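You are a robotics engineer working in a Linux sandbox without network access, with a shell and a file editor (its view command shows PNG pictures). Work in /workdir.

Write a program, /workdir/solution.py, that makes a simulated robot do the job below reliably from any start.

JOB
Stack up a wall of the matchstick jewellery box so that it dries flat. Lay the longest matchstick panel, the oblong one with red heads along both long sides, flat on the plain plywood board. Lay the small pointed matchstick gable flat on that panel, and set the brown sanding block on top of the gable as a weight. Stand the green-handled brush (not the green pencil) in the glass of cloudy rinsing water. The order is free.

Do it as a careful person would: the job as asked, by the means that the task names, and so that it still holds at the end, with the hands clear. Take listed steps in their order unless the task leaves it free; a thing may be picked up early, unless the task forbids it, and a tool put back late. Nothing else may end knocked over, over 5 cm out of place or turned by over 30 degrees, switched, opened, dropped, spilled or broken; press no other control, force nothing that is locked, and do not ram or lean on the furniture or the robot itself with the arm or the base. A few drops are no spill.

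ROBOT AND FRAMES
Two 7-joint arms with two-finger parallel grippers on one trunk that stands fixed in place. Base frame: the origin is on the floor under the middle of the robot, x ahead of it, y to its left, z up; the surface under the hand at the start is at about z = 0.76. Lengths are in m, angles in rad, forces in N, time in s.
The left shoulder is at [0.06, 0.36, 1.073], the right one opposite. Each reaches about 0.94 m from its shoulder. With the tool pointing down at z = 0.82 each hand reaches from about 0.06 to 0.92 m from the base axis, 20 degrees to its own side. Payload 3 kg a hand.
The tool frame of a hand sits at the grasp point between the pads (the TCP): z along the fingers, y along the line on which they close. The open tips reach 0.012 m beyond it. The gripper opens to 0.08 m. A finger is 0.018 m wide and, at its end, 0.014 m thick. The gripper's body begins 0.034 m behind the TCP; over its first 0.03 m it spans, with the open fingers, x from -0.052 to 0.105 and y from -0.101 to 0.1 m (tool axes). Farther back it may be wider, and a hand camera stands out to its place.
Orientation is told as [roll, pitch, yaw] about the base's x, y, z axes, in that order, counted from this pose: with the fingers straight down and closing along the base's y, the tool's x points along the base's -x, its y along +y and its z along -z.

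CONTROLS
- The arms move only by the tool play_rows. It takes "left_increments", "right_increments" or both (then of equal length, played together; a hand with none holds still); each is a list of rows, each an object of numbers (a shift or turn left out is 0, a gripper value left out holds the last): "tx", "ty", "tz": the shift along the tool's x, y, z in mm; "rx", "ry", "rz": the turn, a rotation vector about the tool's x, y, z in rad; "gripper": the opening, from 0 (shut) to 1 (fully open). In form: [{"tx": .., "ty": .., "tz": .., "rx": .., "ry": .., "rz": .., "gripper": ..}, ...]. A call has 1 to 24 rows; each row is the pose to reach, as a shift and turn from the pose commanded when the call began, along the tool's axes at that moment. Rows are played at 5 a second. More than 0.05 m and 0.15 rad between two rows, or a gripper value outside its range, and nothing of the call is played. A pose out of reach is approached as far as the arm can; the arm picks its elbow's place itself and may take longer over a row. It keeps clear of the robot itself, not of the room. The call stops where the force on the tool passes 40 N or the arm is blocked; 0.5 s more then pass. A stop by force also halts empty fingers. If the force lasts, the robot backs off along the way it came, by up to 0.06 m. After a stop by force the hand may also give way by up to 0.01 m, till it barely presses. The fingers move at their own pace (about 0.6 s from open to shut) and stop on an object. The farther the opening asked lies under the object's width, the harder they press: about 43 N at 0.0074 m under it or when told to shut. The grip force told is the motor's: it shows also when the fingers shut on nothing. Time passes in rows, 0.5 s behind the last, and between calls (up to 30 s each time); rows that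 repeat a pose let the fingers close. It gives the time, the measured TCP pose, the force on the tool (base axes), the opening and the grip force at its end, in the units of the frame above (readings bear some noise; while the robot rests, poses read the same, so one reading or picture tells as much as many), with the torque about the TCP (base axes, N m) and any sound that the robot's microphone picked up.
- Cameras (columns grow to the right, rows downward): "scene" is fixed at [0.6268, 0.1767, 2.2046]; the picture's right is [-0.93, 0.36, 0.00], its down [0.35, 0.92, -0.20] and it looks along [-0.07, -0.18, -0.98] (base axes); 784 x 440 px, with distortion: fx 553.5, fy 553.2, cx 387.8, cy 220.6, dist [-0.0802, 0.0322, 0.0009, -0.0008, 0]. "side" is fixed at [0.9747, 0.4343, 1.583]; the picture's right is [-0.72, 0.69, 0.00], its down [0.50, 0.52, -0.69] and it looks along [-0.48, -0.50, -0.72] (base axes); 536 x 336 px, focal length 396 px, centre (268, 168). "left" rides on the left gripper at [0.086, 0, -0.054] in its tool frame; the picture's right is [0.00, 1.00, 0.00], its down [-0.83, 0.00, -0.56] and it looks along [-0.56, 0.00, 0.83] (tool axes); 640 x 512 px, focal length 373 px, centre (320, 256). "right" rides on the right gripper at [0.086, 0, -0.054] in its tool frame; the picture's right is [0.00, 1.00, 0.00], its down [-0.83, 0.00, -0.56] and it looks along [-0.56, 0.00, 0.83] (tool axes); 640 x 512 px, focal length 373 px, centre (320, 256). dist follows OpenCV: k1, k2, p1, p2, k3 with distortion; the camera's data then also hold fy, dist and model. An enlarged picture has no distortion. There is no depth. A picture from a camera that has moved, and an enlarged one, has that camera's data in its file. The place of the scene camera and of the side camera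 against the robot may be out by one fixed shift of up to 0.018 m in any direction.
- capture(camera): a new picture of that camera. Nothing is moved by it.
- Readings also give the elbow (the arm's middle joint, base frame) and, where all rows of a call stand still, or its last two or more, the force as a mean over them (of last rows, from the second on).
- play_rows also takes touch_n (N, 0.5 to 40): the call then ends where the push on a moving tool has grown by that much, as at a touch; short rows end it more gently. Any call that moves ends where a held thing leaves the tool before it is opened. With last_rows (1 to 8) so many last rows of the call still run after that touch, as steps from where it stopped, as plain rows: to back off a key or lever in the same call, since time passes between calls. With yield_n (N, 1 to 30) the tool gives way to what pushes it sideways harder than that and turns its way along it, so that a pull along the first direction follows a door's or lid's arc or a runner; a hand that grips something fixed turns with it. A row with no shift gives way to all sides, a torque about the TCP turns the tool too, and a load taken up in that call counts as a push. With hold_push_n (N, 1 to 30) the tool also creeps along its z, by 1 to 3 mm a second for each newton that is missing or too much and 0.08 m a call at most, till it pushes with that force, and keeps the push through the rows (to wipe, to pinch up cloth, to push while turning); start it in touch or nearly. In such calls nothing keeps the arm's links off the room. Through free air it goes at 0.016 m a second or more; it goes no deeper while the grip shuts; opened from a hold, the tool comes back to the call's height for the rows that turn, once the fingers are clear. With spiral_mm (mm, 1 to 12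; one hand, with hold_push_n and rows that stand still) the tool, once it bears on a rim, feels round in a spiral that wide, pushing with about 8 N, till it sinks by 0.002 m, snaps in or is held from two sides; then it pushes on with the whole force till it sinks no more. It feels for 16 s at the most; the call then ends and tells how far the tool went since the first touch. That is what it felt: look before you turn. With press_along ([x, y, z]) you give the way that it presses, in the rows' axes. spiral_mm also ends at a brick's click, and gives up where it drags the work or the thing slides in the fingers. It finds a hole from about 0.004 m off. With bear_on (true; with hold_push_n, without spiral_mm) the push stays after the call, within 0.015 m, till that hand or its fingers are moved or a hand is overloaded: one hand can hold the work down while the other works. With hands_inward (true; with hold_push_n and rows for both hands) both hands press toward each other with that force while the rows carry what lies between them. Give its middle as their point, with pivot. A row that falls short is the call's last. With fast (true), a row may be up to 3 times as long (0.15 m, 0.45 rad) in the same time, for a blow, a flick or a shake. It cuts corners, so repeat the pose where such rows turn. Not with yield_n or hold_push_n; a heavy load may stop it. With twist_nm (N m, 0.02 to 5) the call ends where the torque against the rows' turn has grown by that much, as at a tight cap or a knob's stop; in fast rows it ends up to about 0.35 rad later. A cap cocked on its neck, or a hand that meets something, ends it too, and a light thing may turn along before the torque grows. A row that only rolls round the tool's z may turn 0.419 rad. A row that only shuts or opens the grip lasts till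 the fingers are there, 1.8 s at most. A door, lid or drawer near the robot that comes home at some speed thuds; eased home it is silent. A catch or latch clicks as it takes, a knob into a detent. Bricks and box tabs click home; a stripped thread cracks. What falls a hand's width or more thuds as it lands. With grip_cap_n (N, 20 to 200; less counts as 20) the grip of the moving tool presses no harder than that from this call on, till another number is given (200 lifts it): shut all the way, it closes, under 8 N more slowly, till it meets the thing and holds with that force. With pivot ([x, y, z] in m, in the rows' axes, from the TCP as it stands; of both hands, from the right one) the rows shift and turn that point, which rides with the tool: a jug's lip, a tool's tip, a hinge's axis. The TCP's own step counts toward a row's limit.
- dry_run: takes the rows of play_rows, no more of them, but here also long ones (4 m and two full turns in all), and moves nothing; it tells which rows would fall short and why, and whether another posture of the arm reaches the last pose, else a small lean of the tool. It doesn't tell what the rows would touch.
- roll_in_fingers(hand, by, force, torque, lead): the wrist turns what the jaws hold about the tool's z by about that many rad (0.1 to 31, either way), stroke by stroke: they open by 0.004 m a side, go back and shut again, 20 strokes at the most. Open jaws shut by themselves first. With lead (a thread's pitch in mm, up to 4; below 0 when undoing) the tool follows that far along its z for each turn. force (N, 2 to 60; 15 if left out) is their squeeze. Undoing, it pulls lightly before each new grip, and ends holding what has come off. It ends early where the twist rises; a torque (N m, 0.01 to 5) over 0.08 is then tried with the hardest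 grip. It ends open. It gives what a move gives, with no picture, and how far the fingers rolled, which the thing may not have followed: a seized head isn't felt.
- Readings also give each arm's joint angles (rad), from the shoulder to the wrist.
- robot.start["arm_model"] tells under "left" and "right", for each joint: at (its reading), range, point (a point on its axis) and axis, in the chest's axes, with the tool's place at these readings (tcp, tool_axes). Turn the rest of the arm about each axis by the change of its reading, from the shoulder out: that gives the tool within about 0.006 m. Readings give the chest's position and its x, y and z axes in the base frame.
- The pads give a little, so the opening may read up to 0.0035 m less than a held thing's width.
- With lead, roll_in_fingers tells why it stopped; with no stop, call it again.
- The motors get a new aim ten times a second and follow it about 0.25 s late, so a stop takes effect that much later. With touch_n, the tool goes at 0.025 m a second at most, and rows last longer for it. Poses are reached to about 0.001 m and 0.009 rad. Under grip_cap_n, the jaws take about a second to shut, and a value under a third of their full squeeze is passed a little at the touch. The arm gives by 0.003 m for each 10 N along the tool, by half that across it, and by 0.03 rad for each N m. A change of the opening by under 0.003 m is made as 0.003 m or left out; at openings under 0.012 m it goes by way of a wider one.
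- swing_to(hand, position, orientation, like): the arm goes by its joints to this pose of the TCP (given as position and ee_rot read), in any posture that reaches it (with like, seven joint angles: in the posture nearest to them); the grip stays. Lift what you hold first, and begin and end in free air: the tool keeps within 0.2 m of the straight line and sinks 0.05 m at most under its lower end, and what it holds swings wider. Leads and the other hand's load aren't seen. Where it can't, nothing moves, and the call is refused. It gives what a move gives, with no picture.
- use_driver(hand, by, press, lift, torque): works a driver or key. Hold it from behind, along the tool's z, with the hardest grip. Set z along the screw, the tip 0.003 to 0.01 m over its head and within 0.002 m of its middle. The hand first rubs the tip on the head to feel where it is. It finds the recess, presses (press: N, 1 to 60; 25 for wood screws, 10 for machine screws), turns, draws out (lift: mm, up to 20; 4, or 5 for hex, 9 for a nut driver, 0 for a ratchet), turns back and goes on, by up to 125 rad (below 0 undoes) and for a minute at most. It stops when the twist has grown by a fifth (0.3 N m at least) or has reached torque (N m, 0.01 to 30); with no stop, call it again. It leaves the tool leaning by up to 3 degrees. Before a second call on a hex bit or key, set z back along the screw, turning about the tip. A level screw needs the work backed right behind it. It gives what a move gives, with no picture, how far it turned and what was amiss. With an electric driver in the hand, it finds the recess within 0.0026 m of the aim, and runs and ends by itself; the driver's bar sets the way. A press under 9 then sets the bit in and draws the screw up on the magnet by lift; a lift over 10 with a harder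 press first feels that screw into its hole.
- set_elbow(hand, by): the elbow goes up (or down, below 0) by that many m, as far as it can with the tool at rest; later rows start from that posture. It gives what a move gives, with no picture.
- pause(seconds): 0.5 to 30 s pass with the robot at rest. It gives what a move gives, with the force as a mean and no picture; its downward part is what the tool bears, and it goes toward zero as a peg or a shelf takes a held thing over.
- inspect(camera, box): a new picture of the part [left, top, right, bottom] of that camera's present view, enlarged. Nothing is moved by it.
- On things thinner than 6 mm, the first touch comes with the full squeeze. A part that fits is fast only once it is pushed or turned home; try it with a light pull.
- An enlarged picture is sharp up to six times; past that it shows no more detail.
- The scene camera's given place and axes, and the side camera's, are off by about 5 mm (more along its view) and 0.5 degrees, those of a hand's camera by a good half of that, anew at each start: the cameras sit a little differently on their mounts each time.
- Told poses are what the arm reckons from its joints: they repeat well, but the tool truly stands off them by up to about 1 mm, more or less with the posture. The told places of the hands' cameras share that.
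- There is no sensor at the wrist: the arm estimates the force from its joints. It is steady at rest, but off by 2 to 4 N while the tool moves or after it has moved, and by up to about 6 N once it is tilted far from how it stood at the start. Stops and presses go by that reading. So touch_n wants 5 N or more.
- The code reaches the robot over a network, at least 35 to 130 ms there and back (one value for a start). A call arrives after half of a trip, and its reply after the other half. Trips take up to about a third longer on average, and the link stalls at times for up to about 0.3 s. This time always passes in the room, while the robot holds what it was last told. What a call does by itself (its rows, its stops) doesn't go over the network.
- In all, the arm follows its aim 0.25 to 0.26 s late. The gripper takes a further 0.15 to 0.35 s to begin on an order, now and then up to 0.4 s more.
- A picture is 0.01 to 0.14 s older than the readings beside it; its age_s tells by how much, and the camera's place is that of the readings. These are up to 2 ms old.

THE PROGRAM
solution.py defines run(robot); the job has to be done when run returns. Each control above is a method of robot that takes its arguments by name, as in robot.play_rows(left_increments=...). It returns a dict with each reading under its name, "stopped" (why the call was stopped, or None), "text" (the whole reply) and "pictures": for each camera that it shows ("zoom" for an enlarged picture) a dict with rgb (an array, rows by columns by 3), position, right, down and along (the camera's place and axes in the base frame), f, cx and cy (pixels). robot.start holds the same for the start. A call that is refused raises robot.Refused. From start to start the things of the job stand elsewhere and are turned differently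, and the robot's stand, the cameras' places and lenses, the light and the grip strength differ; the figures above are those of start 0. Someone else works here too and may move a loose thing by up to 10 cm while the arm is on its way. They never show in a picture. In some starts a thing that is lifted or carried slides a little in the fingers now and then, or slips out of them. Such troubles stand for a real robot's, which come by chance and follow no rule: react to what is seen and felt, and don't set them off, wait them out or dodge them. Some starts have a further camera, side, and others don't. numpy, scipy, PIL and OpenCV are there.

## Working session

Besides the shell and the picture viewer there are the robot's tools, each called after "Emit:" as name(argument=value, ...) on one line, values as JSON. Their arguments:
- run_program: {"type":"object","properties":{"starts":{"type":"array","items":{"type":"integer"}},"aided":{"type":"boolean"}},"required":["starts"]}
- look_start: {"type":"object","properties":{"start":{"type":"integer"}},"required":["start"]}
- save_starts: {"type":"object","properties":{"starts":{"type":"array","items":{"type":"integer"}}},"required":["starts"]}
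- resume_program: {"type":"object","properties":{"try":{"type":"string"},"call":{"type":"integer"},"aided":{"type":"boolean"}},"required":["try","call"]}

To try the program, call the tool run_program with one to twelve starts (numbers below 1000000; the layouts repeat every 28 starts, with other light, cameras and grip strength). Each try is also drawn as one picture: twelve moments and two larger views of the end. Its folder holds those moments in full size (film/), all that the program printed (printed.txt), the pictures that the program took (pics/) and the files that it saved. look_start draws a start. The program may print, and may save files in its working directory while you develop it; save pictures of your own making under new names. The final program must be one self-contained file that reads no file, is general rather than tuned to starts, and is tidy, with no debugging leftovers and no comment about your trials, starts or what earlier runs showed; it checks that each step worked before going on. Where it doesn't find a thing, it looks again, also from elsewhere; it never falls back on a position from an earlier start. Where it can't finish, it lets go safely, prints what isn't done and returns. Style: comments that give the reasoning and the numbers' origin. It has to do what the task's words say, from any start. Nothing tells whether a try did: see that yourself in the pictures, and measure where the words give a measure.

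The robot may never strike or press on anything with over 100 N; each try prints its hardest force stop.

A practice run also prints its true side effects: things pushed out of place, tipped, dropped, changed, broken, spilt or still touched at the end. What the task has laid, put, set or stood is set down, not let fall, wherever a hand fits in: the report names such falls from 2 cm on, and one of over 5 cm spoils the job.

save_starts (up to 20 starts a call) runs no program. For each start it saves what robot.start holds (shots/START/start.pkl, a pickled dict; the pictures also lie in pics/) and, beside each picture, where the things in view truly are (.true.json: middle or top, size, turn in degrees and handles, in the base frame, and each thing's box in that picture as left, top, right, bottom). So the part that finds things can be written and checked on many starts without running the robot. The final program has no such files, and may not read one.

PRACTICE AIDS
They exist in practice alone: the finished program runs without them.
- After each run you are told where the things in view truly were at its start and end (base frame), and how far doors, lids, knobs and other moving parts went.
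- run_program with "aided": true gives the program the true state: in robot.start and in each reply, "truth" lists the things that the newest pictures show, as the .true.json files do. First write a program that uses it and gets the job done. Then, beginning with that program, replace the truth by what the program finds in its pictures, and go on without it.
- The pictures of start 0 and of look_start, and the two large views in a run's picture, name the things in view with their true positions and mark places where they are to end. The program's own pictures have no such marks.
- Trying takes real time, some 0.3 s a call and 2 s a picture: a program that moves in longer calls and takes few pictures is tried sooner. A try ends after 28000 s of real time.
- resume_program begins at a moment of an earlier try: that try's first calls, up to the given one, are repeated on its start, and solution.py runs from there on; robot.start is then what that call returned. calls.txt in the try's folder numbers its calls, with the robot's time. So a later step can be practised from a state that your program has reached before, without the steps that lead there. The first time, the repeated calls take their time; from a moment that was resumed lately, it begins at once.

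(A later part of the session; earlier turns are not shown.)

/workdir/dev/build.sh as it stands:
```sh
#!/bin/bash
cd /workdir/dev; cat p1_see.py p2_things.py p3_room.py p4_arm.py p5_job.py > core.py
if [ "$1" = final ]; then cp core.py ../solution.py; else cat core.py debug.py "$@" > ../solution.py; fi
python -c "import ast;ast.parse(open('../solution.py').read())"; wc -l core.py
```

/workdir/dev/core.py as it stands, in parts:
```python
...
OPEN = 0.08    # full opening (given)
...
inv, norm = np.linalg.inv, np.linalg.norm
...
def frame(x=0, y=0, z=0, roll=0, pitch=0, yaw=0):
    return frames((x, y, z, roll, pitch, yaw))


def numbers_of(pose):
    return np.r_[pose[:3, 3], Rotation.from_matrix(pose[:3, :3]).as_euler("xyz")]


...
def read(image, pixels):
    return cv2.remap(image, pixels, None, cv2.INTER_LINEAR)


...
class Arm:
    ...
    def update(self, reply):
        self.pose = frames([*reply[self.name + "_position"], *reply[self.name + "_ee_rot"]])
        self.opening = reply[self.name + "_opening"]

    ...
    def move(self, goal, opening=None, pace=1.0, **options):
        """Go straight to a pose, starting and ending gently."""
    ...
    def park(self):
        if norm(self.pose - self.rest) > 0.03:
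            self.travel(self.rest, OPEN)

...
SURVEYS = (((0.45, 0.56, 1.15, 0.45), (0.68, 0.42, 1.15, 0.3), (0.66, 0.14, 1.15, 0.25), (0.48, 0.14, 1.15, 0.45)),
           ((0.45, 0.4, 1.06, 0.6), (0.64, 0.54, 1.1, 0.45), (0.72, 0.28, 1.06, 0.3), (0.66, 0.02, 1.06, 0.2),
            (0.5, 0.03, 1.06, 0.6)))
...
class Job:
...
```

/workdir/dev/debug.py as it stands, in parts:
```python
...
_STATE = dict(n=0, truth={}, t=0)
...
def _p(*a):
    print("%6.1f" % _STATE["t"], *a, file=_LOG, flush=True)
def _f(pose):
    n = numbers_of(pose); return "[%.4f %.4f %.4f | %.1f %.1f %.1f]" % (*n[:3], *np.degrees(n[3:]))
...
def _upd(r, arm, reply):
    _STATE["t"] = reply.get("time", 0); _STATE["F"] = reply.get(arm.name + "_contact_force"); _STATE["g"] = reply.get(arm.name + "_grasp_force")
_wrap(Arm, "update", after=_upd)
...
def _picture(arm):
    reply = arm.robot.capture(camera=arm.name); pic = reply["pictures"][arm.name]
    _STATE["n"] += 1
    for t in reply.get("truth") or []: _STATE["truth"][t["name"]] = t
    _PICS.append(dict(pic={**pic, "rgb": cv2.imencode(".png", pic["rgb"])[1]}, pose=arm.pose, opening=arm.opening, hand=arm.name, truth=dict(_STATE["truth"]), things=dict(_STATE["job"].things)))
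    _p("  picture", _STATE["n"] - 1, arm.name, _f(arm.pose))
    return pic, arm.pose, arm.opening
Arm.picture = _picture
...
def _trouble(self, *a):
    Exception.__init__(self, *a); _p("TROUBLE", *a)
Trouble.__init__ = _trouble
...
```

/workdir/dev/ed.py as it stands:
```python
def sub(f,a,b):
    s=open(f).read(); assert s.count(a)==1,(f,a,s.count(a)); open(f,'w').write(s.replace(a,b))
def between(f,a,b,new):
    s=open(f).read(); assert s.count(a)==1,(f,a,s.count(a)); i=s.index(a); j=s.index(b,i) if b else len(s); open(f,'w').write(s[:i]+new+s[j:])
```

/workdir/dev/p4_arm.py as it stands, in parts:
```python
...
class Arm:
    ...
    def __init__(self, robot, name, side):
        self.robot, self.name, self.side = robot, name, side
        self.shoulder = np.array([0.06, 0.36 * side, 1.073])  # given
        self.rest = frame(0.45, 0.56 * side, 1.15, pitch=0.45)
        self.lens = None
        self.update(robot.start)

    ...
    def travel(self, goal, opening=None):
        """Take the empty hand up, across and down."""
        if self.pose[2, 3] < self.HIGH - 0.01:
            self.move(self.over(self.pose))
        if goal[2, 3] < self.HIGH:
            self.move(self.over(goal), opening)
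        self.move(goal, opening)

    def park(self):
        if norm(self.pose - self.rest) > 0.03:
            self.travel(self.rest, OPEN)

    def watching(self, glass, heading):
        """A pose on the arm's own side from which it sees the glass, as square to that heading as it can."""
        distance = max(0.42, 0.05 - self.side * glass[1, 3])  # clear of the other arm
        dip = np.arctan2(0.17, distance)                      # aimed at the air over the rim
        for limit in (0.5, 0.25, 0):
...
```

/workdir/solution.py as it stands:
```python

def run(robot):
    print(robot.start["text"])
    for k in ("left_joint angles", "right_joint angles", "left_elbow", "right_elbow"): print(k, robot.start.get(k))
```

Emit:
resume_program(try="018_start18", call=232)

```text
start 18: the program ran to its end; ended at 513 s after 0 calls; force stops 0; side effects: none; picture: runs/019_start18/film.png
truly, at the start (base frame, m): long matchstick panel middle [0.667, 0.014, 0.763], turned -47.0 degrees; plywood base middle [0.575, -0.152, 0.762], turned -171.0 degrees; matchstick gable middle [0.791, -0.165, 0.762], turned 146.0 degrees; sanding block middle [0.462, 0.018, 0.775], turned 140.0 degrees; glue brush middle [0.695, -0.319, 0.764], turned 3.0 degrees; water glass top [0.395, -0.243, 0.769], turned -147.0 degrees; varnish brush middle [0.702, -0.394, 0.766], turned -4.0 degrees; rinsing glass middle [0.395, -0.243, 0.803], turned -147.0 degrees; paint brush middle [0.696, -0.443, 0.765], turned 7.0 degrees; glue dish middle [0.855, -0.355, 0.773], turned -90.0 degrees; varnish jar lid middle [0.825, -0.535, 0.807], turned -110.0 degrees; card strip middle [0.701, -0.068, 0.76], its own corners [[0.665, -0.054, 0.76], [0.67, -0.091, 0.76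], [0.737, -0.083, 0.76], [0.733, -0.046, 0.76]], 100% lying open; varnish jar middle [0.825, -0.535, 0.785], turned -110.0 degrees; match middle [0.616, 0.251, 0.761], turned -66.0 degrees; match middle [0.63, 0.24, 0.761], turned -71.0 degrees; match middle [0.626, 0.256, 0.764], turned 33.0 degrees
truly, at the end (base frame, m): long matchstick panel middle [0.576, -0.152, 0.767], turned 3.0 degrees; plywood base middle [0.575, -0.152, 0.762], turned -171.0 degrees; matchstick gable middle [0.58, -0.151, 0.771], turned 86.0 degrees; sanding block middle [0.592, -0.209, 0.781], turned 13.0 degrees; glue brush middle [0.695, -0.319, 0.764], turned 3.0 degrees; water glass top [0.395, -0.243, 0.769], turned -147.0 degrees; card strip middle [0.701, -0.068, 0.76], its own corners [[0.665, -0.054, 0.76], [0.67, -0.091, 0.76], [0.737, -0.083, 0.76], [0.733, -0.046, 0.76]], 100% lying open; tweezers middle [0.732, 0.213, 0.764], turned 93.0 degrees; tweezer leg middle [0.736, 0.201, 0.763], turned to -0.0 degrees (shut 0.0, open 4.0); pencil middle [0.882, -0.185, 0.764], turned -88.0 degrees; match middle [0.656, 0.224, 0.761], turned -43.0 degrees; match middle [0.687, 0.224, 0.761], turned -114.0 degrees; card sheet middle [0.938, -0.005, 0.76], its own corners [[0.882, 0.066, 0.76], [0.889, -0.082, 0.76], [0.994, -0.076, 0.76], [0.987, 0.071, 0.76]], 100% lying open; eraser middle [0.935, -0.135, 0.766], turned -20.0 degrees; match middle [0.674, 0.239, 0.761], turned 106.0 degrees; match middle [0.63, 0.24, 0.761], turned -71.0 degrees
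truly, parts that move: spray bottle trigger turns from 0 (shut) to 20 (open) degrees: -0 at the start, -0 to -0 on the way, -0 at the end; blue matchbox tray slides from 0 (shut) to 40 (open) mm: 0 at the start, 0 to 0 on the way, 0 at the end; tweezer leg turns from 0 (shut) to 4 (open) degrees: -0 at the start, -0 to -0 on the way, -0 at the end; desk fan vanes turns from 0 (shut) to 180 (open) degrees: 0 at the start, 0 to 0 on the way, 0 at the end
time: 513.1
left_position: [0.4498, 0.56, 1.1499]
left_ee_rot: [0.002, 0.449, 0.005]
left_contact_force: [-0.3, 2.1, 0.1]
left_ft_torque: [-0.07, -0.21, 0.12]
left_opening: 0.08
left_grasp_force: 0.1
left_joint angles: [0.923, -0.328, -1.166, 1.937, -0.375, 1.791, -0.148]
left_elbow: [0.078, 0.4631, 1.3831]
right_position: [0.6653, -0.0427, 1.061]
right_ee_rot: [0.005, 0.211, 0.0]
right_contact_force: [0.1, -0.5, 1.1]
right_ft_torque: [-0.2, -0.31, -0.28]
right_opening: 0.08
right_grasp_force: 0.1
right_joint angles: [2.859, -1.168, -1.604, 1.164, -1.011, 1.824, 0.934]
right_elbow: [0.3631, -0.3618, 1.1948]
right hand out of reach, approached as far as the arm can: row 10 (row 10: joint 1 at its end (1 is at the shoulder); short by 0.017 m and 0.0 rad)
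right joints allow a turn about the tool's z of: [1.047, -4.538]
chest position: [0.0, -0.0, 1.073]
chest axes: [[1.0, 0.0001, -0.0001], [-0.0001, 1.0, 0.0], [0.0001, 0.0, 1.0]]
left_joint angles [0.923, -0.328, -1.166, 1.937, -0.375, 1.791, -0.148]
right_joint angles [2.859, -1.168, -1.604, 1.164, -1.011, 1.824, 0.934]
left_elbow [0.078, 0.4631, 1.3831]
right_elbow [0.3631, -0.3618, 1.1948]
```

Emit:
resume_program(try="018_start18", call=377)

```text
start 18: the program ran to its end; ended at 801 s after 0 calls; force stops 0; side effects: none; picture: runs/020_start18/film.png
truly, at the start (base frame, m): long matchstick panel middle [0.667, 0.014, 0.763], turned -47.0 degrees; plywood base middle [0.575, -0.152, 0.762], turned -171.0 degrees; matchstick gable middle [0.791, -0.165, 0.762], turned 146.0 degrees; sanding block middle [0.462, 0.018, 0.775], turned 140.0 degrees; glue brush middle [0.695, -0.319, 0.764], turned 3.0 degrees; water glass top [0.395, -0.243, 0.769], turned -147.0 degrees; varnish brush middle [0.702, -0.394, 0.766], turned -4.0 degrees; rinsing glass middle [0.395, -0.243, 0.803], turned -147.0 degrees; paint brush middle [0.696, -0.443, 0.765], turned 7.0 degrees; glue dish middle [0.855, -0.355, 0.773], turned -90.0 degrees; varnish jar lid middle [0.825, -0.535, 0.807], turned -110.0 degrees; card strip middle [0.701, -0.068, 0.76], its own corners [[0.665, -0.054, 0.76], [0.67, -0.091, 0.76], [0.737, -0.083, 0.76], [0.733, -0.046, 0.76]], 100% lying open; varnish jar middle [0.825, -0.535, 0.785], turned -110.0 degrees; match middle [0.616, 0.251, 0.761], turned -66.0 degrees; match middle [0.63, 0.24, 0.761], turned -71.0 degrees; match middle [0.626, 0.256, 0.764], turned 33.0 degrees
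truly, at the end (base frame, m): long matchstick panel middle [0.576, -0.152, 0.767], turned 3.0 degrees; plywood base middle [0.575, -0.152, 0.762], turned -171.0 degrees; matchstick gable middle [0.579, -0.151, 0.771], turned 91.0 degrees; sanding block middle [0.599, -0.233, 0.775], turned 10.0 degrees; glue brush middle [0.367, -0.246, 0.846], turned 3.0 degrees; water glass top [0.395, -0.243, 0.769], turned -147.0 degrees; rinsing glass middle [0.395, -0.243, 0.803], turned -147.0 degrees; card strip middle [0.701, -0.068, 0.76], its own corners [[0.665, -0.054, 0.76], [0.67, -0.091, 0.76], [0.737, -0.083, 0.76], [0.733, -0.046, 0.76]], 100% lying open; match middle [0.656, 0.224, 0.761], turned -43.0 degrees; tweezers middle [0.732, 0.213, 0.764], turned 93.0 degrees; match middle [0.63, 0.24, 0.761], turned -71.0 degrees; varnish brush middle [0.702, -0.394, 0.766], turned -4.0 degrees; match middle [0.616, 0.251, 0.761], turned -66.0 degrees; match middle [0.687, 0.224, 0.761], turned -114.0 degrees; match middle [0.626, 0.256, 0.764], turned 33.0 degrees; match middle [0.678, 0.246, 0.764], turned 84.0 degrees
truly, parts that move: spray bottle trigger turns from 0 (shut) to 20 (open) degrees: -0 at the start, -0 to -0 on the way, -0 at the end; blue matchbox tray slides from 0 (shut) to 40 (open) mm: 0 at the start, 0 to 0 on the way, 0 at the end
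time: 800.6
left_position: [0.5002, -0.0964, 0.8167]
left_ee_rot: [0.002, 0.004, -2.723]
left_contact_force: [1.0, 1.1, 0.5]
left_ft_torque: [-0.07, -0.01, 0.07]
left_opening: 0.0005
left_grasp_force: 0.1
left_joint angles: [2.857, -1.723, -1.573, 1.782, -1.723, 1.6, -1.227]
left_elbow: [0.383, 0.3681, 1.0251]
left hand out of reach, approached as far as the arm can: row 3 (row 3: joint 1, 2 at its end (1 is at the shoulder); short by 0.009 m and 0.035 rad)
right_position: [0.2694, -0.5094, 1.166]
right_ee_rot: [0.0, 0.452, -0.524]
right_contact_force: [0.5, 0.4, 0.6]
right_ft_torque: [-0.32, 0.1, -0.19]
right_opening: 0.08
right_grasp_force: 0.1
right_joint angles: [0.984, -1.435, -0.84, 2.299, -0.501, 2.248, 1.086]
right_elbow: [-0.0579, -0.6488, 1.1698]
left joints allow a turn about the tool's z of: [2.269, -3.142]
chest position: [-0.0001, -0.0, 1.073]
chest axes: [[1.0, 0.0001, 0.0], [-0.0001, 1.0, 0.0], [0.0, 0.0, 1.0]]
left_joint angles [2.857, -1.723, -1.573, 1.782, -1.723, 1.6, -1.227]
right_joint angles [0.984, -1.435, -0.84, 2.299, -0.501, 2.248, 1.086]
left_elbow [0.383, 0.3681, 1.0251]
right_elbow [-0.0579, -0.6488, 1.1698]
```

```bash
cd /workdir/dev && cat > probe.py <<'EOF'

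def run(robot):
    J = {}
    up = Arm.update
    def upd(arm, reply):
        up(arm, reply); J[arm.name] = (np.round(reply[arm.name + "_joint angles"], 2).tolist(), np.round(reply[arm.name + "_elbow"], 2).tolist(), reply["time"])
    Arm.update = upd
    job = Job(robot)
    for arm in job.arms:
        arm.park(); print(arm.name, "parked", *J[arm.name])
    for arm in job.arms:
        for loop in range(4):
            for x, y, z, pitch in SURVEYS[0]:
                arm.move(frame(x, y * arm.side, z, pitch=pitch))
                if loop == 0: print("   ", *J[arm.name])
            arm.park(); print(arm.name, "loop", loop, *J[arm.name])
            if arm.name == "left" or loop == 2:
                try:
                    r = robot.set_elbow(hand=arm.name, by=0.3); arm.update(r); print("  elbow", *J[arm.name], numbers_of(arm.pose).round(3), [l for l in r["text"].split("\n") if ": [" not in l and "force" not in l and "opening" not in l][1:])
                except robot.Refused as e: print("refused", e)
    arm = job.arms[0]
    n = numbers_of(arm.rest)
    try:
        r = robot.swing_to(hand="right", position=n[:3].tolist(), orientation=n[3:].tolist(), like=[0.4, -0.1, 0, 1.9, 0, 1.5, 0]); arm.update(r); print("swing", *J["right"])
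    except robot.Refused as e: print("refused", e)
EOF
cat core.py probe.py > ../solution.py
```

```text
(no output)
```

Emit:
run_program(starts=[18], aided=true)

```text
start 18: the program ran to its end; ended at 125 s after 48 calls; force stops 0; side effects: none; picture: runs/021_start18/film.png
truly, at the start (base frame, m): long matchstick panel middle [0.667, 0.014, 0.763], turned -47.0 degrees; plywood base middle [0.575, -0.152, 0.762], turned -171.0 degrees; matchstick gable middle [0.791, -0.165, 0.762], turned 146.0 degrees; sanding block middle [0.462, 0.018, 0.775], turned 140.0 degrees; glue brush middle [0.695, -0.319, 0.764], turned 3.0 degrees; water glass top [0.395, -0.243, 0.769], turned -147.0 degrees; varnish brush middle [0.702, -0.394, 0.766], turned -4.0 degrees; rinsing glass middle [0.395, -0.243, 0.803], turned -147.0 degrees; paint brush middle [0.696, -0.443, 0.765], turned 7.0 degrees; glue dish middle [0.855, -0.355, 0.773], turned -90.0 degrees; varnish jar lid middle [0.825, -0.535, 0.807], turned -110.0 degrees; card strip middle [0.701, -0.068, 0.76], its own corners [[0.665, -0.054, 0.76], [0.67, -0.091, 0.76], [0.737, -0.083, 0.76], [0.733, -0.046, 0.76]], 100% lying open; varnish jar middle [0.825, -0.535, 0.785], turned -110.0 degrees; match middle [0.616, 0.251, 0.761], turned -66.0 degrees; match middle [0.63, 0.24, 0.761], turned -71.0 degrees; match middle [0.626, 0.256, 0.764], turned 33.0 degrees
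truly, at the end (base frame, m): long matchstick panel middle [0.667, 0.014, 0.763], turned -47.0 degrees; plywood base middle [0.575, -0.152, 0.762], turned -171.0 degrees; matchstick gable middle [0.791, -0.165, 0.762], turned 146.0 degrees; sanding block middle [0.462, 0.018, 0.775], turned 140.0 degrees; glue brush middle [0.695, -0.319, 0.764], turned 3.0 degrees; water glass top [0.395, -0.243, 0.769], turned -147.0 degrees; spray bottle trigger middle [0.776, -0.707, 0.985], turned to -0.0 degrees (shut 0.0, open 20.0); matchbox middle [0.635, 0.48, 0.767], turned -96.0 degrees; green matchbox tray middle [0.635, 0.48, 0.764], slid to 0.0 (shut 0.0, open 0.04)
truly, parts that move: spray bottle trigger turns from 0 (shut) to 20 (open) degrees: -0 at the start, -0 to -0 on the way, -0 at the end; green matchbox tray slides from 0 (shut) to 40 (open) mm: 0 at the start, 0 to 0 on the way, 0 at the end; press wheel turns from 0 (shut) to 1440 (open) degrees: 0 at the start, 0 to 0 on the way, 0 at the end; blue matchbox tray slides from 0 (shut) to 40 (open) mm: 0 at the start, 0 to 0 on the way, 0 at the end; tweezer leg turns from 0 (shut) to 4 (open) degrees: -0 at the start, -0 to -0 on the way, -0 at the end
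right parked [-0.17, -0.11, -0.21, 1.95, -0.18, 1.72, -0.36] [0.1, -0.39, 1.4] 3.0
left parked [0.12, -0.13, -0.48, 1.95, -0.21, 1.72, -0.33] [0.1, 0.39, 1.4] 7.8
    [-0.17, -0.11, -0.21, 1.96, -0.19, 1.72, -0.36] [0.1, -0.38, 1.4] 9.0
    [-0.03, 0.45, -0.08, 1.19, 0.0, 1.8, -0.11] [0.27, -0.37, 1.32] 12.1
    [0.27, 0.45, 0.08, 1.21, 0.05, 1.72, 0.35] [0.26, -0.3, 1.32] 15.1
    [0.29, -0.0, 0.12, 1.83, 0.17, 1.72, 0.4] [0.14, -0.33, 1.39] 17.6
right loop 0 [-0.08, -0.11, -0.3, 1.95, -0.19, 1.72, -0.35] [0.1, -0.39, 1.4] 21.6
right loop 1 [-0.01, -0.11, -0.36, 1.94, -0.2, 1.72, -0.35] [0.1, -0.39, 1.4] 35.5
right loop 2 [0.18, -0.13, -0.53, 1.95, -0.22, 1.73, -0.33] [0.1, -0.4, 1.39] 49.3
  elbow [0.18, -0.13, -0.53, 1.95, -0.22, 1.73, -0.33] [0.1, -0.4, 1.39] 50.3 [ 0.45  -0.56   1.15  -0.002  0.449  0.   ] ['right hand out of reach, approached as far as the arm can: row 1']
right loop 3 [0.3, -0.14, -0.65, 1.96, -0.23, 1.73, -0.31] [0.09, -0.4, 1.4] 64.2
    [0.12, -0.12, -0.48, 1.95, -0.21, 1.73, -0.34] [0.1, 0.39, 1.4] 65.4
    [0.2, 0.47, -0.41, 1.21, 0.12, 1.8, -0.18] [0.27, 0.35, 1.32] 68.5
    [0.49, 0.46, -0.24, 1.2, 0.17, 1.73, 0.28] [0.26, 0.28, 1.32] 71.5
    [0.58, -0.01, -0.17, 1.84, 0.17, 1.72, 0.39] [0.13, 0.33, 1.39] 74.0
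left loop 0 [0.27, -0.13, -0.62, 1.94, -0.22, 1.74, -0.32] [0.1, 0.4, 1.4] 78.0
  elbow [0.27, -0.13, -0.62, 1.94, -0.22, 1.74, -0.32] [0.1, 0.4, 1.4] 79.0 [ 0.451  0.559  1.15   0.002  0.455 -0.   ] ['left hand out of reach, approached as far as the arm can: row 1']
left loop 1 [0.42, -0.15, -0.76, 1.94, -0.24, 1.74, -0.3] [0.1, 0.41, 1.39] 92.9
  elbow [0.42, -0.15, -0.76, 1.94, -0.24, 1.74, -0.3] [0.1, 0.41, 1.39] 93.8 [ 0.451  0.56   1.15  -0.002  0.449  0.002] ['left hand out of reach, approached as far as the arm can: row 1']
left loop 2 [0.63, -0.18, -0.94, 1.94, -0.27, 1.75, -0.26] [0.09, 0.42, 1.39] 107.8
  elbow [0.63, -0.18, -0.94, 1.94, -0.27, 1.75, -0.26] [0.09, 0.42, 1.39] 108.8 [0.452 0.56  1.152 0.003 0.45  0.002] ['left hand out of reach, approached as far as the arm can: row 1']
left loop 3 [0.88, -0.28, -1.14, 1.93, -0.35, 1.78, -0.18] [0.08, 0.45, 1.39] 122.6
  elbow [0.74, -0.22, -1.04, 1.94, -0.3, 1.76, -0.23] [0.09, 0.43, 1.39] 123.8 [0.45  0.56  1.15  0.003 0.455 0.   ] ['left hand out of reach, approached as far as the arm can: row 1']
swing [0.09, -0.12, -0.46, 1.95, -0.21, 1.72, -0.34] [0.1, -0.39, 1.4] 125.2
```

```bash
cd /workdir/dev && cat > e9.py <<'EOF'
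from ed import *
f='p4_arm.py'
sub(f,'''        self.lens = None
''','''        self.posture = list(robot.start[name + "_joint angles"])
        self.lens = None
''')
sub(f,'''    def park(self):
        if norm(self.pose - self.rest) > 0.03:
            self.travel(self.rest, OPEN)
''','''    def park(self):
        """Go to rest, and back into the first posture: on round trips the shoulder winds towards its stop."""
        if norm(self.pose - self.rest) > 0.03:
            self.travel(self.rest, OPEN)
            position, orientation = numbers_of(self.rest).reshape(2, 3).tolist()
            with contextlib.suppress(self.robot.Refused):
                self.update(self.robot.swing_to(hand=self.name, position=position, orientation=orientation, like=self.posture))
''')
f='debug.py'
sub(f,'''    _STATE["t"] = reply.get("time", 0);''','''    _STATE["J" + arm.name] = reply.get(arm.name + "_joint angles"); _STATE["text"] = [l for l in reply.get("text", "").split("\\n") if "reach" in l]
    _STATE["t"] = reply.get("time", 0);''')
sub(f,'''arm.name, _f(arm.pose))
    return pic''','''arm.name, _f(arm.pose), "J", np.round(_STATE["J" + arm.name], 1))
    return pic''')
sub(f,'_p("TROUBLE", *a)','_p("TROUBLE", *a, _STATE["text"])')
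EOF
python e9.py && ./build.sh
```

```text
1238 core.py
```

Emit:
run_program(starts=[23,24,25,26,27,20], aided=true)

```text
start 23: the program ran to its end; ended at 312 s after 159 calls; force stops 0; side effects: none; picture: runs/022_start23/film.png
truly, at the start (base frame, m): long matchstick panel middle [0.694, -0.019, 0.763], turned 14.0 degrees; plywood base middle [0.409, -0.05, 0.762], turned -38.0 degrees; matchstick gable middle [0.794, 0.12, 0.762], turned 165.0 degrees; sanding block middle [0.359, 0.398, 0.775], turned 95.0 degrees; glue brush middle [0.557, -0.235, 0.764], turned -173.0 degrees; rinsing glass middle [0.369, -0.352, 0.803], turned 66.0 degrees; varnish brush middle [0.652, -0.294, 0.766], turned -4.0 degrees; paint brush middle [0.646, -0.343, 0.765], turned 7.0 degrees; tweezers middle [0.682, 0.313, 0.764], turned 93.0 degrees; match middle [0.606, 0.324, 0.761], turned -43.0 degrees; match middle [0.637, 0.324, 0.761], turned -114.0 degrees; tweezer leg middle [0.686, 0.301, 0.763], turned to -0.0 degrees (shut 0.0, open 4.0); match middle [0.58, 0.34, 0.761], turned -71.0 degrees; match middle [0.624, 0.34, 0.761], turned 106.0 degrees; match middle [0.628, 0.347, 0.764], turned 84.0 degrees; match middle [0.576, 0.356, 0.764], turned 33.0 degrees
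truly, at the end (base frame, m): long matchstick panel middle [0.408, -0.048, 0.767], turned 136.0 degrees; plywood base middle [0.409, -0.05, 0.762], turned -38.0 degrees; matchstick gable middle [0.406, -0.046, 0.771], turned -140.0 degrees; sanding block middle [0.409, -0.045, 0.787], turned 143.0 degrees; glue brush middle [0.341, -0.351, 0.847], turned -2.0 degrees; spray bottle trigger middle [0.726, -0.607, 0.985], turned to -0.0 degrees (shut 0.0, open 20.0); matchbox middle [0.585, 0.58, 0.767], turned -96.0 degrees; green matchbox tray middle [0.585, 0.58, 0.764], slid to 0.0 (shut 0.0, open 0.04); sponge middle [0.615, -0.625, 0.776]; matchbox middle [0.595, 0.495, 0.767], turned 8.0 degrees; blue matchbox tray middle [0.595, 0.495, 0.764], slid to 0.0 (shut 0.0, open 0.04); matchbox middle [0.59, 0.665, 0.767], turned -87.0 degrees; rinsing glass middle [0.369, -0.352, 0.803], turned 66.0 degrees; purple matchbox tray middle [0.59, 0.665, 0.764], slid to 0.0 (shut 0.0, open 0.04); match middle [0.566, 0.426, 0.761], turned -88.0 degrees; spray bottle middle [0.75, -0.635, 0.895], turned -50.0 degrees
truly, parts that move: tweezer leg turns from 0 (shut) to 4 (open) degrees: -0 at the start, -0 to -0 on the way, -0 at the end; spray bottle trigger turns from 0 (shut) to 20 (open) degrees: -0 at the start, -0 to -0 on the way, -0 at the end; green matchbox tray slides from 0 (shut) to 40 (open) mm: 0 at the start, 0 to 0 on the way, 0 at the end; blue matchbox tray slides from 0 (shut) to 40 (open) mm: 0 at the start, 0 to 0 on the way, 0 at the end; purple matchbox tray slides from 0 (shut) to 40 (open) mm: 0 at the start, 0 to 0 on the way, 0 at the end; desk fan vanes turns from 0 (shut) to 180 (open) degrees: 0 at the start, 0 to 0 on the way, 0 at the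 end; press wheel turns from 0 (shut) to 1440 (open) degrees: 0 at the start, 0 to 0 on the way, 0 at the end; lamp switch turns from -8 (shut) to 8 (open) degrees: 8 at the start, 8 to 8 on the way, 8 at the end
All done.

start 24: the program ran to its end; ended at 321 s after 161 calls; force stops 0; side effects: none; picture: runs/022_start24/film.png
truly, at the start (base frame, m): long matchstick panel middle [0.568, 0.093, 0.763], turned -111.0 degrees; plywood base middle [0.394, -0.033, 0.762], turned -160.0 degrees; matchstick gable middle [0.668, -0.1, 0.762], turned -124.0 degrees; sanding block middle [0.338, 0.156, 0.775], turned -8.0 degrees; glue brush middle [0.656, -0.248, 0.764], turned 23.0 degrees; match middle [0.606, 0.274, 0.761], turned -43.0 degrees; match middle [0.58, 0.29, 0.761], turned -71.0 degrees; match middle [0.566, 0.301, 0.761], turned -66.0 degrees; card strip middle [0.651, -0.018, 0.76], its own corners [[0.615, -0.004, 0.76], [0.62, -0.041, 0.76], [0.687, -0.033, 0.76], [0.683, 0.004, 0.76]], 100% lying open; rinsing glass middle [0.366, -0.301, 0.803], turned -145.0 degrees; tweezers middle [0.682, 0.263, 0.764], turned 93.0 degrees; match middle [0.637, 0.274, 0.761], turned -114.0 degrees; match middle [0.576, 0.306, 0.764], turned 33.0 degrees; varnish brush middle [0.652, -0.344, 0.766], turned -4.0 degrees; match middle [0.624, 0.289, 0.761], turned 106.0 degrees; match middle [0.628, 0.297, 0.764], turned 84.0 degrees
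truly, at the end (base frame, m): long matchstick panel middle [0.395, -0.03, 0.767], turned -165.0 degrees; plywood base middle [0.394, -0.033, 0.762], turned -160.0 degrees; matchstick gable middle [0.4, -0.029, 0.771], turned 98.0 degrees; sanding block middle [0.399, -0.032, 0.787], turned -159.0 degrees; glue brush middle [0.338, -0.301, 0.846], turned 3.0 degrees; water glass top [0.366, -0.301, 0.769], turned -145.0 degrees; matchbox middle [0.585, 0.53, 0.767], turned -96.0 degrees; green matchbox tray middle [0.585, 0.53, 0.764], slid to 0.0 (shut 0.0, open 0.04); matchbox middle [0.59, 0.615, 0.767], turned -87.0 degrees; purple matchbox tray middle [0.59, 0.615, 0.764], slid to 0.0 (shut 0.0, open 0.04); matchbox middle [0.595, 0.445, 0.767], turned 8.0 degrees; sponge middle [0.615, -0.675, 0.776]; blue matchbox tray middle [0.595, 0.445, 0.764], slid to 0.0 (shut 0.0, open 0.04); spray bottle middle [0.75, -0.685, 0.895], turned -50.0 degrees; match middle [0.566, 0.376, 0.761], turned -88.0 degrees; match middle [0.585, 0.374, 0.764], turned 64.0 degrees
truly, parts that move: tweezer leg turns from 0 (shut) to 4 (open) degrees: -0 at the start, -0 to -0 on the way, -0 at the end; green matchbox tray slides from 0 (shut) to 40 (open) mm: 0 at the start, 0 to 0 on the way, 0 at the end; purple matchbox tray slides from 0 (shut) to 40 (open) mm: 0 at the start, 0 to 0 on the way, 0 at the end; spray bottle trigger turns from 0 (shut) to 20 (open) degrees: -0 at the start, -0 to -0 on the way, -0 at the end; desk fan vanes turns from 0 (shut) to 180 (open) degrees: 0 at the start, 0 to 0 on the way, 0 at the end; blue matchbox tray slides from 0 (shut) to 40 (open) mm: 0 at the start, 0 to 0 on the way, 0 at the end; press wheel turns from 0 (shut) to 1440 (open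) degrees: 0 at the start, 0 to 0 on the way, 0 at the end
Trying again: the brush is not seen in the glass.
All done.

start 25: the program ran to its end; ended at 306 s after 160 calls; force stops 0; side effects: none; picture: runs/022_start25/film.png
truly, at the start (base frame, m): long matchstick panel middle [0.688, 0.126, 0.763], turned -114.0 degrees; plywood base middle [0.511, 0.139, 0.762], turned -84.0 degrees; matchstick gable middle [0.639, -0.094, 0.762], turned 61.0 degrees; sanding block middle [0.527, 0.327, 0.775], turned 116.0 degrees; glue brush middle [0.695, -0.219, 0.764], turned 3.0 degrees; water glass top [0.43, -0.063, 0.769], turned 177.0 degrees; rinsing glass middle [0.43, -0.063, 0.803], turned 177.0 degrees; match middle [0.63, 0.34, 0.761], turned -71.0 degrees; match middle [0.616, 0.351, 0.761], turned -66.0 degrees; match middle [0.656, 0.324, 0.761], turned -43.0 degrees; match middle [0.626, 0.356, 0.764], turned 33.0 degrees; match middle [0.687, 0.324, 0.761], turned -114.0 degrees; match middle [0.674, 0.339, 0.761], turned 106.0 degrees; match middle [0.636, 0.368, 0.761], turned 113.0 degrees; match middle [0.636, 0.373, 0.764], turned 7.0 degrees; match middle [0.678, 0.346, 0.764], turned 84.0 degrees
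truly, at the end (base frame, m): long matchstick panel middle [0.509, 0.137, 0.767], turned -90.0 degrees; plywood base middle [0.512, 0.139, 0.762], turned -84.0 degrees; matchstick gable middle [0.509, 0.141, 0.771], turned 173.0 degrees; sanding block middle [0.513, 0.138, 0.787], turned 96.0 degrees; glue brush middle [0.402, -0.062, 0.846], turned -1.0 degrees; water glass top [0.43, -0.063, 0.769], turned 177.0 degrees; spray bottle trigger middle [0.776, -0.607, 0.985], turned to -0.0 degrees (shut 0.0, open 20.0); matchbox middle [0.635, 0.58, 0.767], turned -96.0 degrees; green matchbox tray middle [0.635, 0.58, 0.764], slid to 0.0 (shut 0.0, open 0.04); matchbox middle [0.645, 0.495, 0.767], turned 8.0 degrees; sponge middle [0.665, -0.625, 0.776]; blue matchbox tray middle [0.645, 0.495, 0.764], slid to 0.0 (shut 0.0, open 0.04); match middle [0.616, 0.426, 0.761], turned -88.0 degrees; match middle [0.635, 0.424, 0.764], turned 64.0 degrees
truly, parts that move: spray bottle trigger turns from 0 (shut) to 20 (open) degrees: -0 at the start, -0 to -0 on the way, -0 at the end; blue matchbox tray slides from 0 (shut) to 40 (open) mm: 0 at the start, 0 to 0 on the way, 0 at the end; desk fan vanes turns from 0 (shut) to 180 (open) degrees: 0 at the start, 0 to 0 on the way, 0 at the end; tweezer leg turns from 0 (shut) to 4 (open) degrees: -0 at the start, -0 to -0 on the way, -0 at the end; green matchbox tray slides from 0 (shut) to 40 (open) mm: 0 at the start, 0 to 0 on the way, 0 at the end
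All done.

start 26: the program ran to its end; ended at 370 s after 202 calls; force stops 0; side effects: none; picture: runs/022_start26/film.png
truly, at the start (base frame, m): long matchstick panel middle [0.668, 0.167, 0.763], turned 2.0 degrees; plywood base middle [0.383, -0.224, 0.762], turned 75.0 degrees; matchstick gable middle [0.735, 0.022, 0.762], turned -52.0 degrees; sanding block middle [0.433, 0.433, 0.775], turned -149.0 degrees; glue brush middle [0.665, -0.181, 0.764], turned 6.0 degrees; water glass top [0.488, -0.399, 0.769], turned -130.0 degrees; varnish brush middle [0.652, -0.294, 0.766], turned -4.0 degrees; tweezers middle [0.682, 0.313, 0.764], turned 93.0 degrees; paint brush middle [0.646, -0.343, 0.765], turned 7.0 degrees; match middle [0.606, 0.324, 0.761], turned -43.0 degrees; match middle [0.637, 0.324, 0.761], turned -114.0 degrees; tweezer leg middle [0.686, 0.301, 0.763], turned to -0.0 degrees (shut 0.0, open 4.0); match middle [0.58, 0.34, 0.761], turned -71.0 degrees; card strip middle [0.651, 0.032, 0.76], its own corners [[0.615, 0.046, 0.76], [0.62, 0.009, 0.76], [0.687, 0.017, 0.76], [0.683, 0.054, 0.76]], 100% lying open; match middle [0.624, 0.339, 0.761], turned 106.0 degrees; match middle [0.628, 0.347, 0.764], turned 84.0 degrees
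truly, at the end (base frame, m): long matchstick panel middle [0.381, -0.226, 0.767], turned -110.0 degrees; plywood base middle [0.383, -0.225, 0.762], turned 75.0 degrees; matchstick gable middle [0.38, -0.227, 0.771], turned -27.0 degrees; sanding block middle [0.376, -0.224, 0.787], turned 75.0 degrees; glue brush middle [0.46, -0.399, 0.846], turned 1.0 degrees; water glass top [0.488, -0.399, 0.769], turned -130.0 degrees; spray bottle trigger middle [0.726, -0.607, 0.985], turned to -0.0 degrees (shut 0.0, open 20.0); rinsing glass middle [0.488, -0.399, 0.803], turned -130.0 degrees; matchbox middle [0.585, 0.58, 0.767], turned -96.0 degrees; green matchbox tray middle [0.585, 0.58, 0.764], slid to 0.0 (shut 0.0, open 0.04); matchbox middle [0.595, 0.495, 0.767], turned 8.0 degrees; sponge middle [0.615, -0.625, 0.776]; blue matchbox tray middle [0.595, 0.495, 0.764], slid to 0.0 (shut 0.0, open 0.04); matchbox middle [0.59, 0.665, 0.767], turned -87.0 degrees; purple matchbox tray middle [0.59, 0.665, 0.764], slid to 0.0 (shut 0.0, open 0.04); match middle [0.566, 0.426, 0.761], turned -88.0 degrees
truly, parts that move: tweezer leg turns from 0 (shut) to 4 (open) degrees: -0 at the start, -0 to -0 on the way, -0 at the end; spray bottle trigger turns from 0 (shut) to 20 (open) degrees: -0 at the start, -0 to -0 on the way, -0 at the end; green matchbox tray slides from 0 (shut) to 40 (open) mm: 0 at the start, 0 to 0 on the way, 0 at the end; purple matchbox tray slides from 0 (shut) to 40 (open) mm: 0 at the start, 0 to 0 on the way, 0 at the end; desk fan vanes turns from 0 (shut) to 180 (open) degrees: 0 at the start, 0 to 0 on the way, 0 at the end; blue matchbox tray slides from 0 (shut) to 40 (open) mm: 0 at the start, 0 to 0 on the way, 0 at the end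; press wheel turns from 0 (shut) to 1440 (open) degrees: 0 at the start, 0 to 0 on the way, 0 at the end; lamp switch turns from -8 (shut) to 8 (open) degrees: 8 at the start, 8 to 8 on the way, 8 at the end
The block has been moved.
Trying again: the left arm was stopped: stopped in row 13 (left hand): the held thing left the tool; the commanded pose is now the measured one.
All done.

start 27: the program ran to its end; ended at 393 s after 197 calls; force stops 0; side effects: none; picture: runs/022_start27/film.png
truly, at the start (base frame, m): long matchstick panel middle [0.756, -0.041, 0.763], turned 92.0 degrees; plywood base middle [0.473, -0.071, 0.762], turned 58.0 degrees; matchstick gable middle [0.806, 0.114, 0.762], turned -18.0 degrees; sanding block middle [0.546, 0.121, 0.775], turned 166.0 degrees; glue brush middle [0.711, -0.198, 0.764], turned 173.0 degrees; water glass top [0.503, -0.303, 0.769], turned 93.0 degrees; match middle [0.63, 0.34, 0.761], turned -71.0 degrees; rinsing glass middle [0.503, -0.303, 0.803], turned 93.0 degrees; match middle [0.616, 0.351, 0.761], turned -66.0 degrees; match middle [0.656, 0.324, 0.761], turned -43.0 degrees; match middle [0.626, 0.356, 0.764], turned 33.0 degrees; match middle [0.636, 0.373, 0.764], turned 7.0 degrees; match middle [0.687, 0.324, 0.761], turned -114.0 degrees; match middle [0.674, 0.339, 0.761], turned 106.0 degrees; match middle [0.636, 0.368, 0.761], turned 113.0 degrees; match middle [0.678, 0.346, 0.764], turned 84.0 degrees
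truly, at the end (base frame, m): long matchstick panel middle [0.475, -0.07, 0.767], turned 52.0 degrees; plywood base middle [0.473, -0.071, 0.762], turned 58.0 degrees; matchstick gable middle [0.473, -0.072, 0.771], turned -45.0 degrees; sanding block middle [0.471, -0.068, 0.787], turned 56.0 degrees; glue brush middle [0.475, -0.302, 0.846], turned -2.0 degrees; matchbox middle [0.635, 0.58, 0.767], turned -96.0 degrees; green matchbox tray middle [0.635, 0.58, 0.764], slid to 0.0 (shut 0.0, open 0.04); matchbox middle [0.645, 0.495, 0.767], turned 8.0 degrees; sponge middle [0.665, -0.625, 0.776]; blue matchbox tray middle [0.645, 0.495, 0.764], slid to 0.0 (shut 0.0, open 0.04); matchbox middle [0.64, 0.665, 0.767], turned -87.0 degrees; purple matchbox tray middle [0.64, 0.665, 0.764], slid to 0.0 (shut 0.0, open 0.04); rinsing glass middle [0.503, -0.303, 0.803], turned 93.0 degrees; match middle [0.616, 0.426, 0.761], turned -88.0 degrees; match middle [0.635, 0.424, 0.764], turned 64.0 degrees
truly, parts that move: green matchbox tray slides from 0 (shut) to 40 (open) mm: 0 at the start, 0 to 0 on the way, 0 at the end; blue matchbox tray slides from 0 (shut) to 40 (open) mm: 0 at the start, 0 to 0 on the way, 0 at the end; purple matchbox tray slides from 0 (shut) to 40 (open) mm: 0 at the start, 0 to 0 on the way, 0 at the end; spray bottle trigger turns from 0 (shut) to 20 (open) degrees: -0 at the start, -0 to -0 on the way, -0 at the end; desk fan vanes turns from 0 (shut) to 180 (open) degrees: 0 at the start, 0 to 0 on the way, 0 at the end; tweezer leg turns from 0 (shut) to 4 (open) degrees: -0 at the start, -0 to -0 on the way, -0 at the end; lamp switch turns from -8 (shut) to 8 (open) degrees: 8 at the start, 8 to 8 on the way, 8 at the end; dial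 turns from 0 (shut) to 355 (open) degrees: 0 at the start, 0 to 0 on the way, 0 at the end
Trying again: the gable is not where it should be.
All done.

start 20: the program ran to its end; ended at 534 s after 284 calls; force stops 0; side effects: none; picture: runs/022_start20/film.png
truly, at the start (base frame, m): long matchstick panel middle [0.704, 0.078, 0.763], turned -33.0 degrees; plywood base middle [0.449, -0.292, 0.762], turned 100.0 degrees; matchstick gable middle [0.813, -0.173, 0.762], turned -177.0 degrees; sanding block middle [0.482, 0.311, 0.775], turned -169.0 degrees; glue brush middle [0.715, -0.222, 0.764], turned -112.0 degrees; water glass top [0.446, -0.492, 0.769], turned -24.0 degrees; rinsing glass middle [0.446, -0.492, 0.803], turned -24.0 degrees; varnish brush middle [0.702, -0.344, 0.766], turned -4.0 degrees; paint brush middle [0.696, -0.393, 0.765], turned 7.0 degrees; card strip middle [0.701, -0.018, 0.76], its own corners [[0.665, -0.004, 0.76], [0.67, -0.041, 0.76], [0.737, -0.033, 0.76], [0.733, 0.004, 0.76]], 100% lying open; match middle [0.63, 0.29, 0.761], turned -71.0 degrees; match middle [0.616, 0.301, 0.761], turned -66.0 degrees; match middle [0.656, 0.274, 0.761], turned -43.0 degrees; match middle [0.626, 0.306, 0.764], turned 33.0 degrees; match middle [0.687, 0.274, 0.761], turned -114.0 degrees; match middle [0.636, 0.318, 0.761], turned 113.0 degrees
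truly, at the end (base frame, m): long matchstick panel middle [0.448, -0.29, 0.767], turned -85.0 degrees; plywood base middle [0.449, -0.292, 0.762], turned 100.0 degrees; matchstick gable middle [0.448, -0.286, 0.771], turned 177.0 degrees; sanding block middle [0.451, -0.289, 0.787], turned 40.0 degrees; glue brush middle [0.42, -0.48, 0.846], turned -26.0 degrees; water glass top [0.446, -0.492, 0.769], turned -24.0 degrees; rinsing glass middle [0.446, -0.492, 0.803], turned -24.0 degrees; spray bottle trigger middle [0.776, -0.657, 0.985], turned to -0.0 degrees (shut 0.0, open 20.0); matchbox middle [0.635, 0.53, 0.767], turned -96.0 degrees; green matchbox tray middle [0.635, 0.53, 0.764], slid to 0.0 (shut 0.0, open 0.04); matchbox middle [0.64, 0.615, 0.767], turned -87.0 degrees; purple matchbox tray middle [0.64, 0.615, 0.764], slid to 0.0 (shut 0.0, open 0.04); matchbox middle [0.645, 0.445, 0.767], turned 8.0 degrees; sponge middle [0.665, -0.675, 0.776]; blue matchbox tray middle [0.645, 0.445, 0.764], slid to 0.0 (shut 0.0, open 0.04)
truly, parts that move: spray bottle trigger turns from 0 (shut) to 20 (open) degrees: -0 at the start, -0 to -0 on the way, -0 at the end; green matchbox tray slides from 0 (shut) to 40 (open) mm: 0 at the start, 0 to 0 on the way, 0 at the end; purple matchbox tray slides from 0 (shut) to 40 (open) mm: 0 at the start, 0 to 0 on the way, 0 at the end; blue matchbox tray slides from 0 (shut) to 40 (open) mm: 0 at the start, 0 to 0 on the way, 0 at the end; desk fan vanes turns from 0 (shut) to 180 (open) degrees: 0 at the start, 0 to 0 on the way, 0 at the end; press wheel turns from 0 (shut) to 1440 (open) degrees: 0 at the start, 0 to 0 on the way, 0 at the end; tweezer leg turns from 0 (shut) to 4 (open) degrees: -0 at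 the start, -0 to -0 on the way, -0 at the end; dial turns from 0 (shut) to 355 (open) degrees: 0 at the start, 0 to 0 on the way, 0 at the end
Trying again: the left arm was stopped: stopped in row 8 (left hand): the held thing left the tool; the commanded pose is now the measured one.
Trying again: the right arm was stopped: stopped in row 12 (right hand): the held thing left the tool; the commanded pose is now the measured one.
Trying again: the right arm was stopped: stopped in row 4 (right hand): the held thing left the tool; the commanded pose is now the measured one.
All done.
```

```bash
cd /workdir/dev; grep -B8 "TROUBLE" ../runs/022_start24/dbg.txt | cut -c1-210; grep -B8 -A14 "TROUBLE" ../runs/022_start27/dbg.txt | cut -c1-210 | grep -v "picture [12][0-9] .* 1.1[45]"; python - <<'EOF'
import re,glob,numpy as np
for f in sorted(glob.glob('/workdir/runs/022_*/dbg.txt')):
    J=np.array([[float(x) for x in m.split()] for m in re.findall(r'J \[(.*?)\]',open(f).read())])
    print(f[-18:-8],J.min(0),J.max(0),'wind',abs(J[:,0]-J[:,2]).max().round(1))
EOF
```

```text
 260.6   grip [-0.0491 0.0003 0.0097 | -0.3 -0.4 0.0] true [0.322, -0.3, 0.946] yaw 0 tilt 61 [0.3195 -0.3006 0.9475 | -0.2 61.6 -0.4]
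 263.2   picture 30 left [0.3673 0.0179 1.0621 | 0.1 -33.6 -90.1] J [ 0.7 -0.4  0.   2.6  0.8  0.6 -1.4]
 263.2    HELD brush mid [51.  0. -9.] yaw -0 tilt 61 op 0.0048
 263.2   grip [-0.0496 0.0003 0.0089 | -0.3 -0.7 0.0] true [0.327, -0.3, 0.906] yaw 0 tilt 61 [0.3257 -0.3003 0.9075 | -0.3 62.0 0.0]
 269.9   play right [0.3241 -0.3000 0.9040 | -0.4 61.3 0.2] op 0.0299 0.0 [-0.5, 2.2, -0.7] {} None
 271.5   picture 31 left [0.3673 0.0179 1.0621 | 0.1 -33.6 -90.1] J [ 0.7 -0.4  0.   2.6  0.8  0.6 -1.4]
 271.5   picture 32 right [0.3853 -0.2998 0.9380 | -0.4 61.2 0.2] J [ 0.5  0.3 -0.3  2.2  0.1  1.8  0. ]
 271.5   find_standing None true [0.338, -0.301, 0.846] yaw 3 tilt 54
 280.9 TROUBLE the brush is not seen in the glass []
 103.9   check panel True [0.4747 -0.0703 0.7640 | 0.0 0.0 57.5] d [ 1.7 -0.5  0.   0.   0.  -0.6] [0.99 1.   0.97] [1. 1. 1.] true [0.475, -0.07, 0.767] yaw 57 tilt 0
 111.5 PLAN gable carry 1.62 left grip [0.0000 0.0073 0.0125 | 0.0 0.0 0.0] goal [0.4714 -0.0681 0.7690 | 0.0 0.0 -122.5]
 120.2   picture 15 left [0.8111 0.1143 0.8930 | 0.3 0.0 -96.1] J [ 0.1  1.1  0.4  0.9 -0.4  1.2 -1.2]
 120.2   check gable True [0.8026 0.1161 0.7600 | 0.0 0.0 -95.7] d [-0.3 -0.7  0.   0.   0.  -0. ] [0.96 0.95 0.96] [1. 1. 1.] true [0.806, 0.114, 0.762] yaw -96 tilt 0
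 125.3   picture 16 left [0.8089 0.1150 0.7895 | -0.1 -0.3 -95.6] J [ 0.1  1.2  0.4  0.9 -0.4  1.1 -1.2]
 125.3   check gable False [0.8026 0.1161 0.7600 | 0.0 0.0 -95.7] d [ 0.  0.  0.  0.  0. -0.] [0. 0. 0.] [1. 1. 1.] true [0.807, 0.211, 0.762] yaw -96 tilt 0
 125.3   find gable 0.004 None true [0.807, 0.211, 0.762] yaw -96 tilt 0
 125.3   find gable 0 None true [0.807, 0.211, 0.762] yaw -96 tilt 0
 125.3 TROUBLE the gable is not where it should be []
 127.5   play left [0.8089 0.1151 0.7896 | -0.1 -0.3 -95.6] op 0.0659 0.0 [0.7, -1.8, 3.7] {} None
 137.8 SURVEY
 169.1   check glass True [0.5043 -0.3040 0.7600 | 0.0 0.0 0.0] d [ 0.5 -0.2  0.   0.   0.   0. ] [0.61 1.   0.85] [0.69 1.   0.59] true [0.503, -0.303, 0.803] yaw 93 tilt 0
 169.1   find_standing None true [0.711, -0.198, 0.764] yaw 173 tilt 0
 169.1   find brush 0 [0.7126 -0.1991 0.7600 | 0.0 0.0 173.7] true [0.711, -0.198, 0.764] yaw 173 tilt 0
 169.1   check block True [0.5448 0.1211 0.7600 | 0.0 0.0 165.8] d [ 1.8 -1.3  0.   0.   0.  -0. ] [0.98 0.98 0.97] [1. 1. 1.] true [0.546, 0.121, 0.775] yaw 166 tilt 0
22_start20 [-1.8 -1.3 -0.7  1.  -0.7  0.2 -2.5] [1.  1.2 2.5 2.7 0.8 1.9 0.5] wind 4.3
22_start23 [-2.1 -0.5 -0.2  1.  -1.2  0.4 -2.4] [0.9 1.3 2.1 2.7 0.7 1.8 0.6] wind 4.2
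22_start24 [-0.6 -0.4 -0.3  1.1 -0.8  0.3 -1.7] [0.7 1.1 1.  2.6 0.8 1.8 0.7] wind 1.2
22_start25 [-0.6 -0.5 -0.4  1.2 -0.5  0.2 -1.8] [0.5 0.9 0.6 2.7 0.6 1.9 0.8] wind 0.8
22_start26 [-0.6 -0.3 -0.   1.1 -0.7  0.2 -1.5] [0.7 1.2 0.7 2.8 0.8 2.  0.6] wind 0.9
22_start27 [-0.6 -0.1 -0.2  0.9 -0.7  0.4 -2.7] [0.3 1.2 0.9 2.5 0.8 2.  0.5] wind 0.9
```

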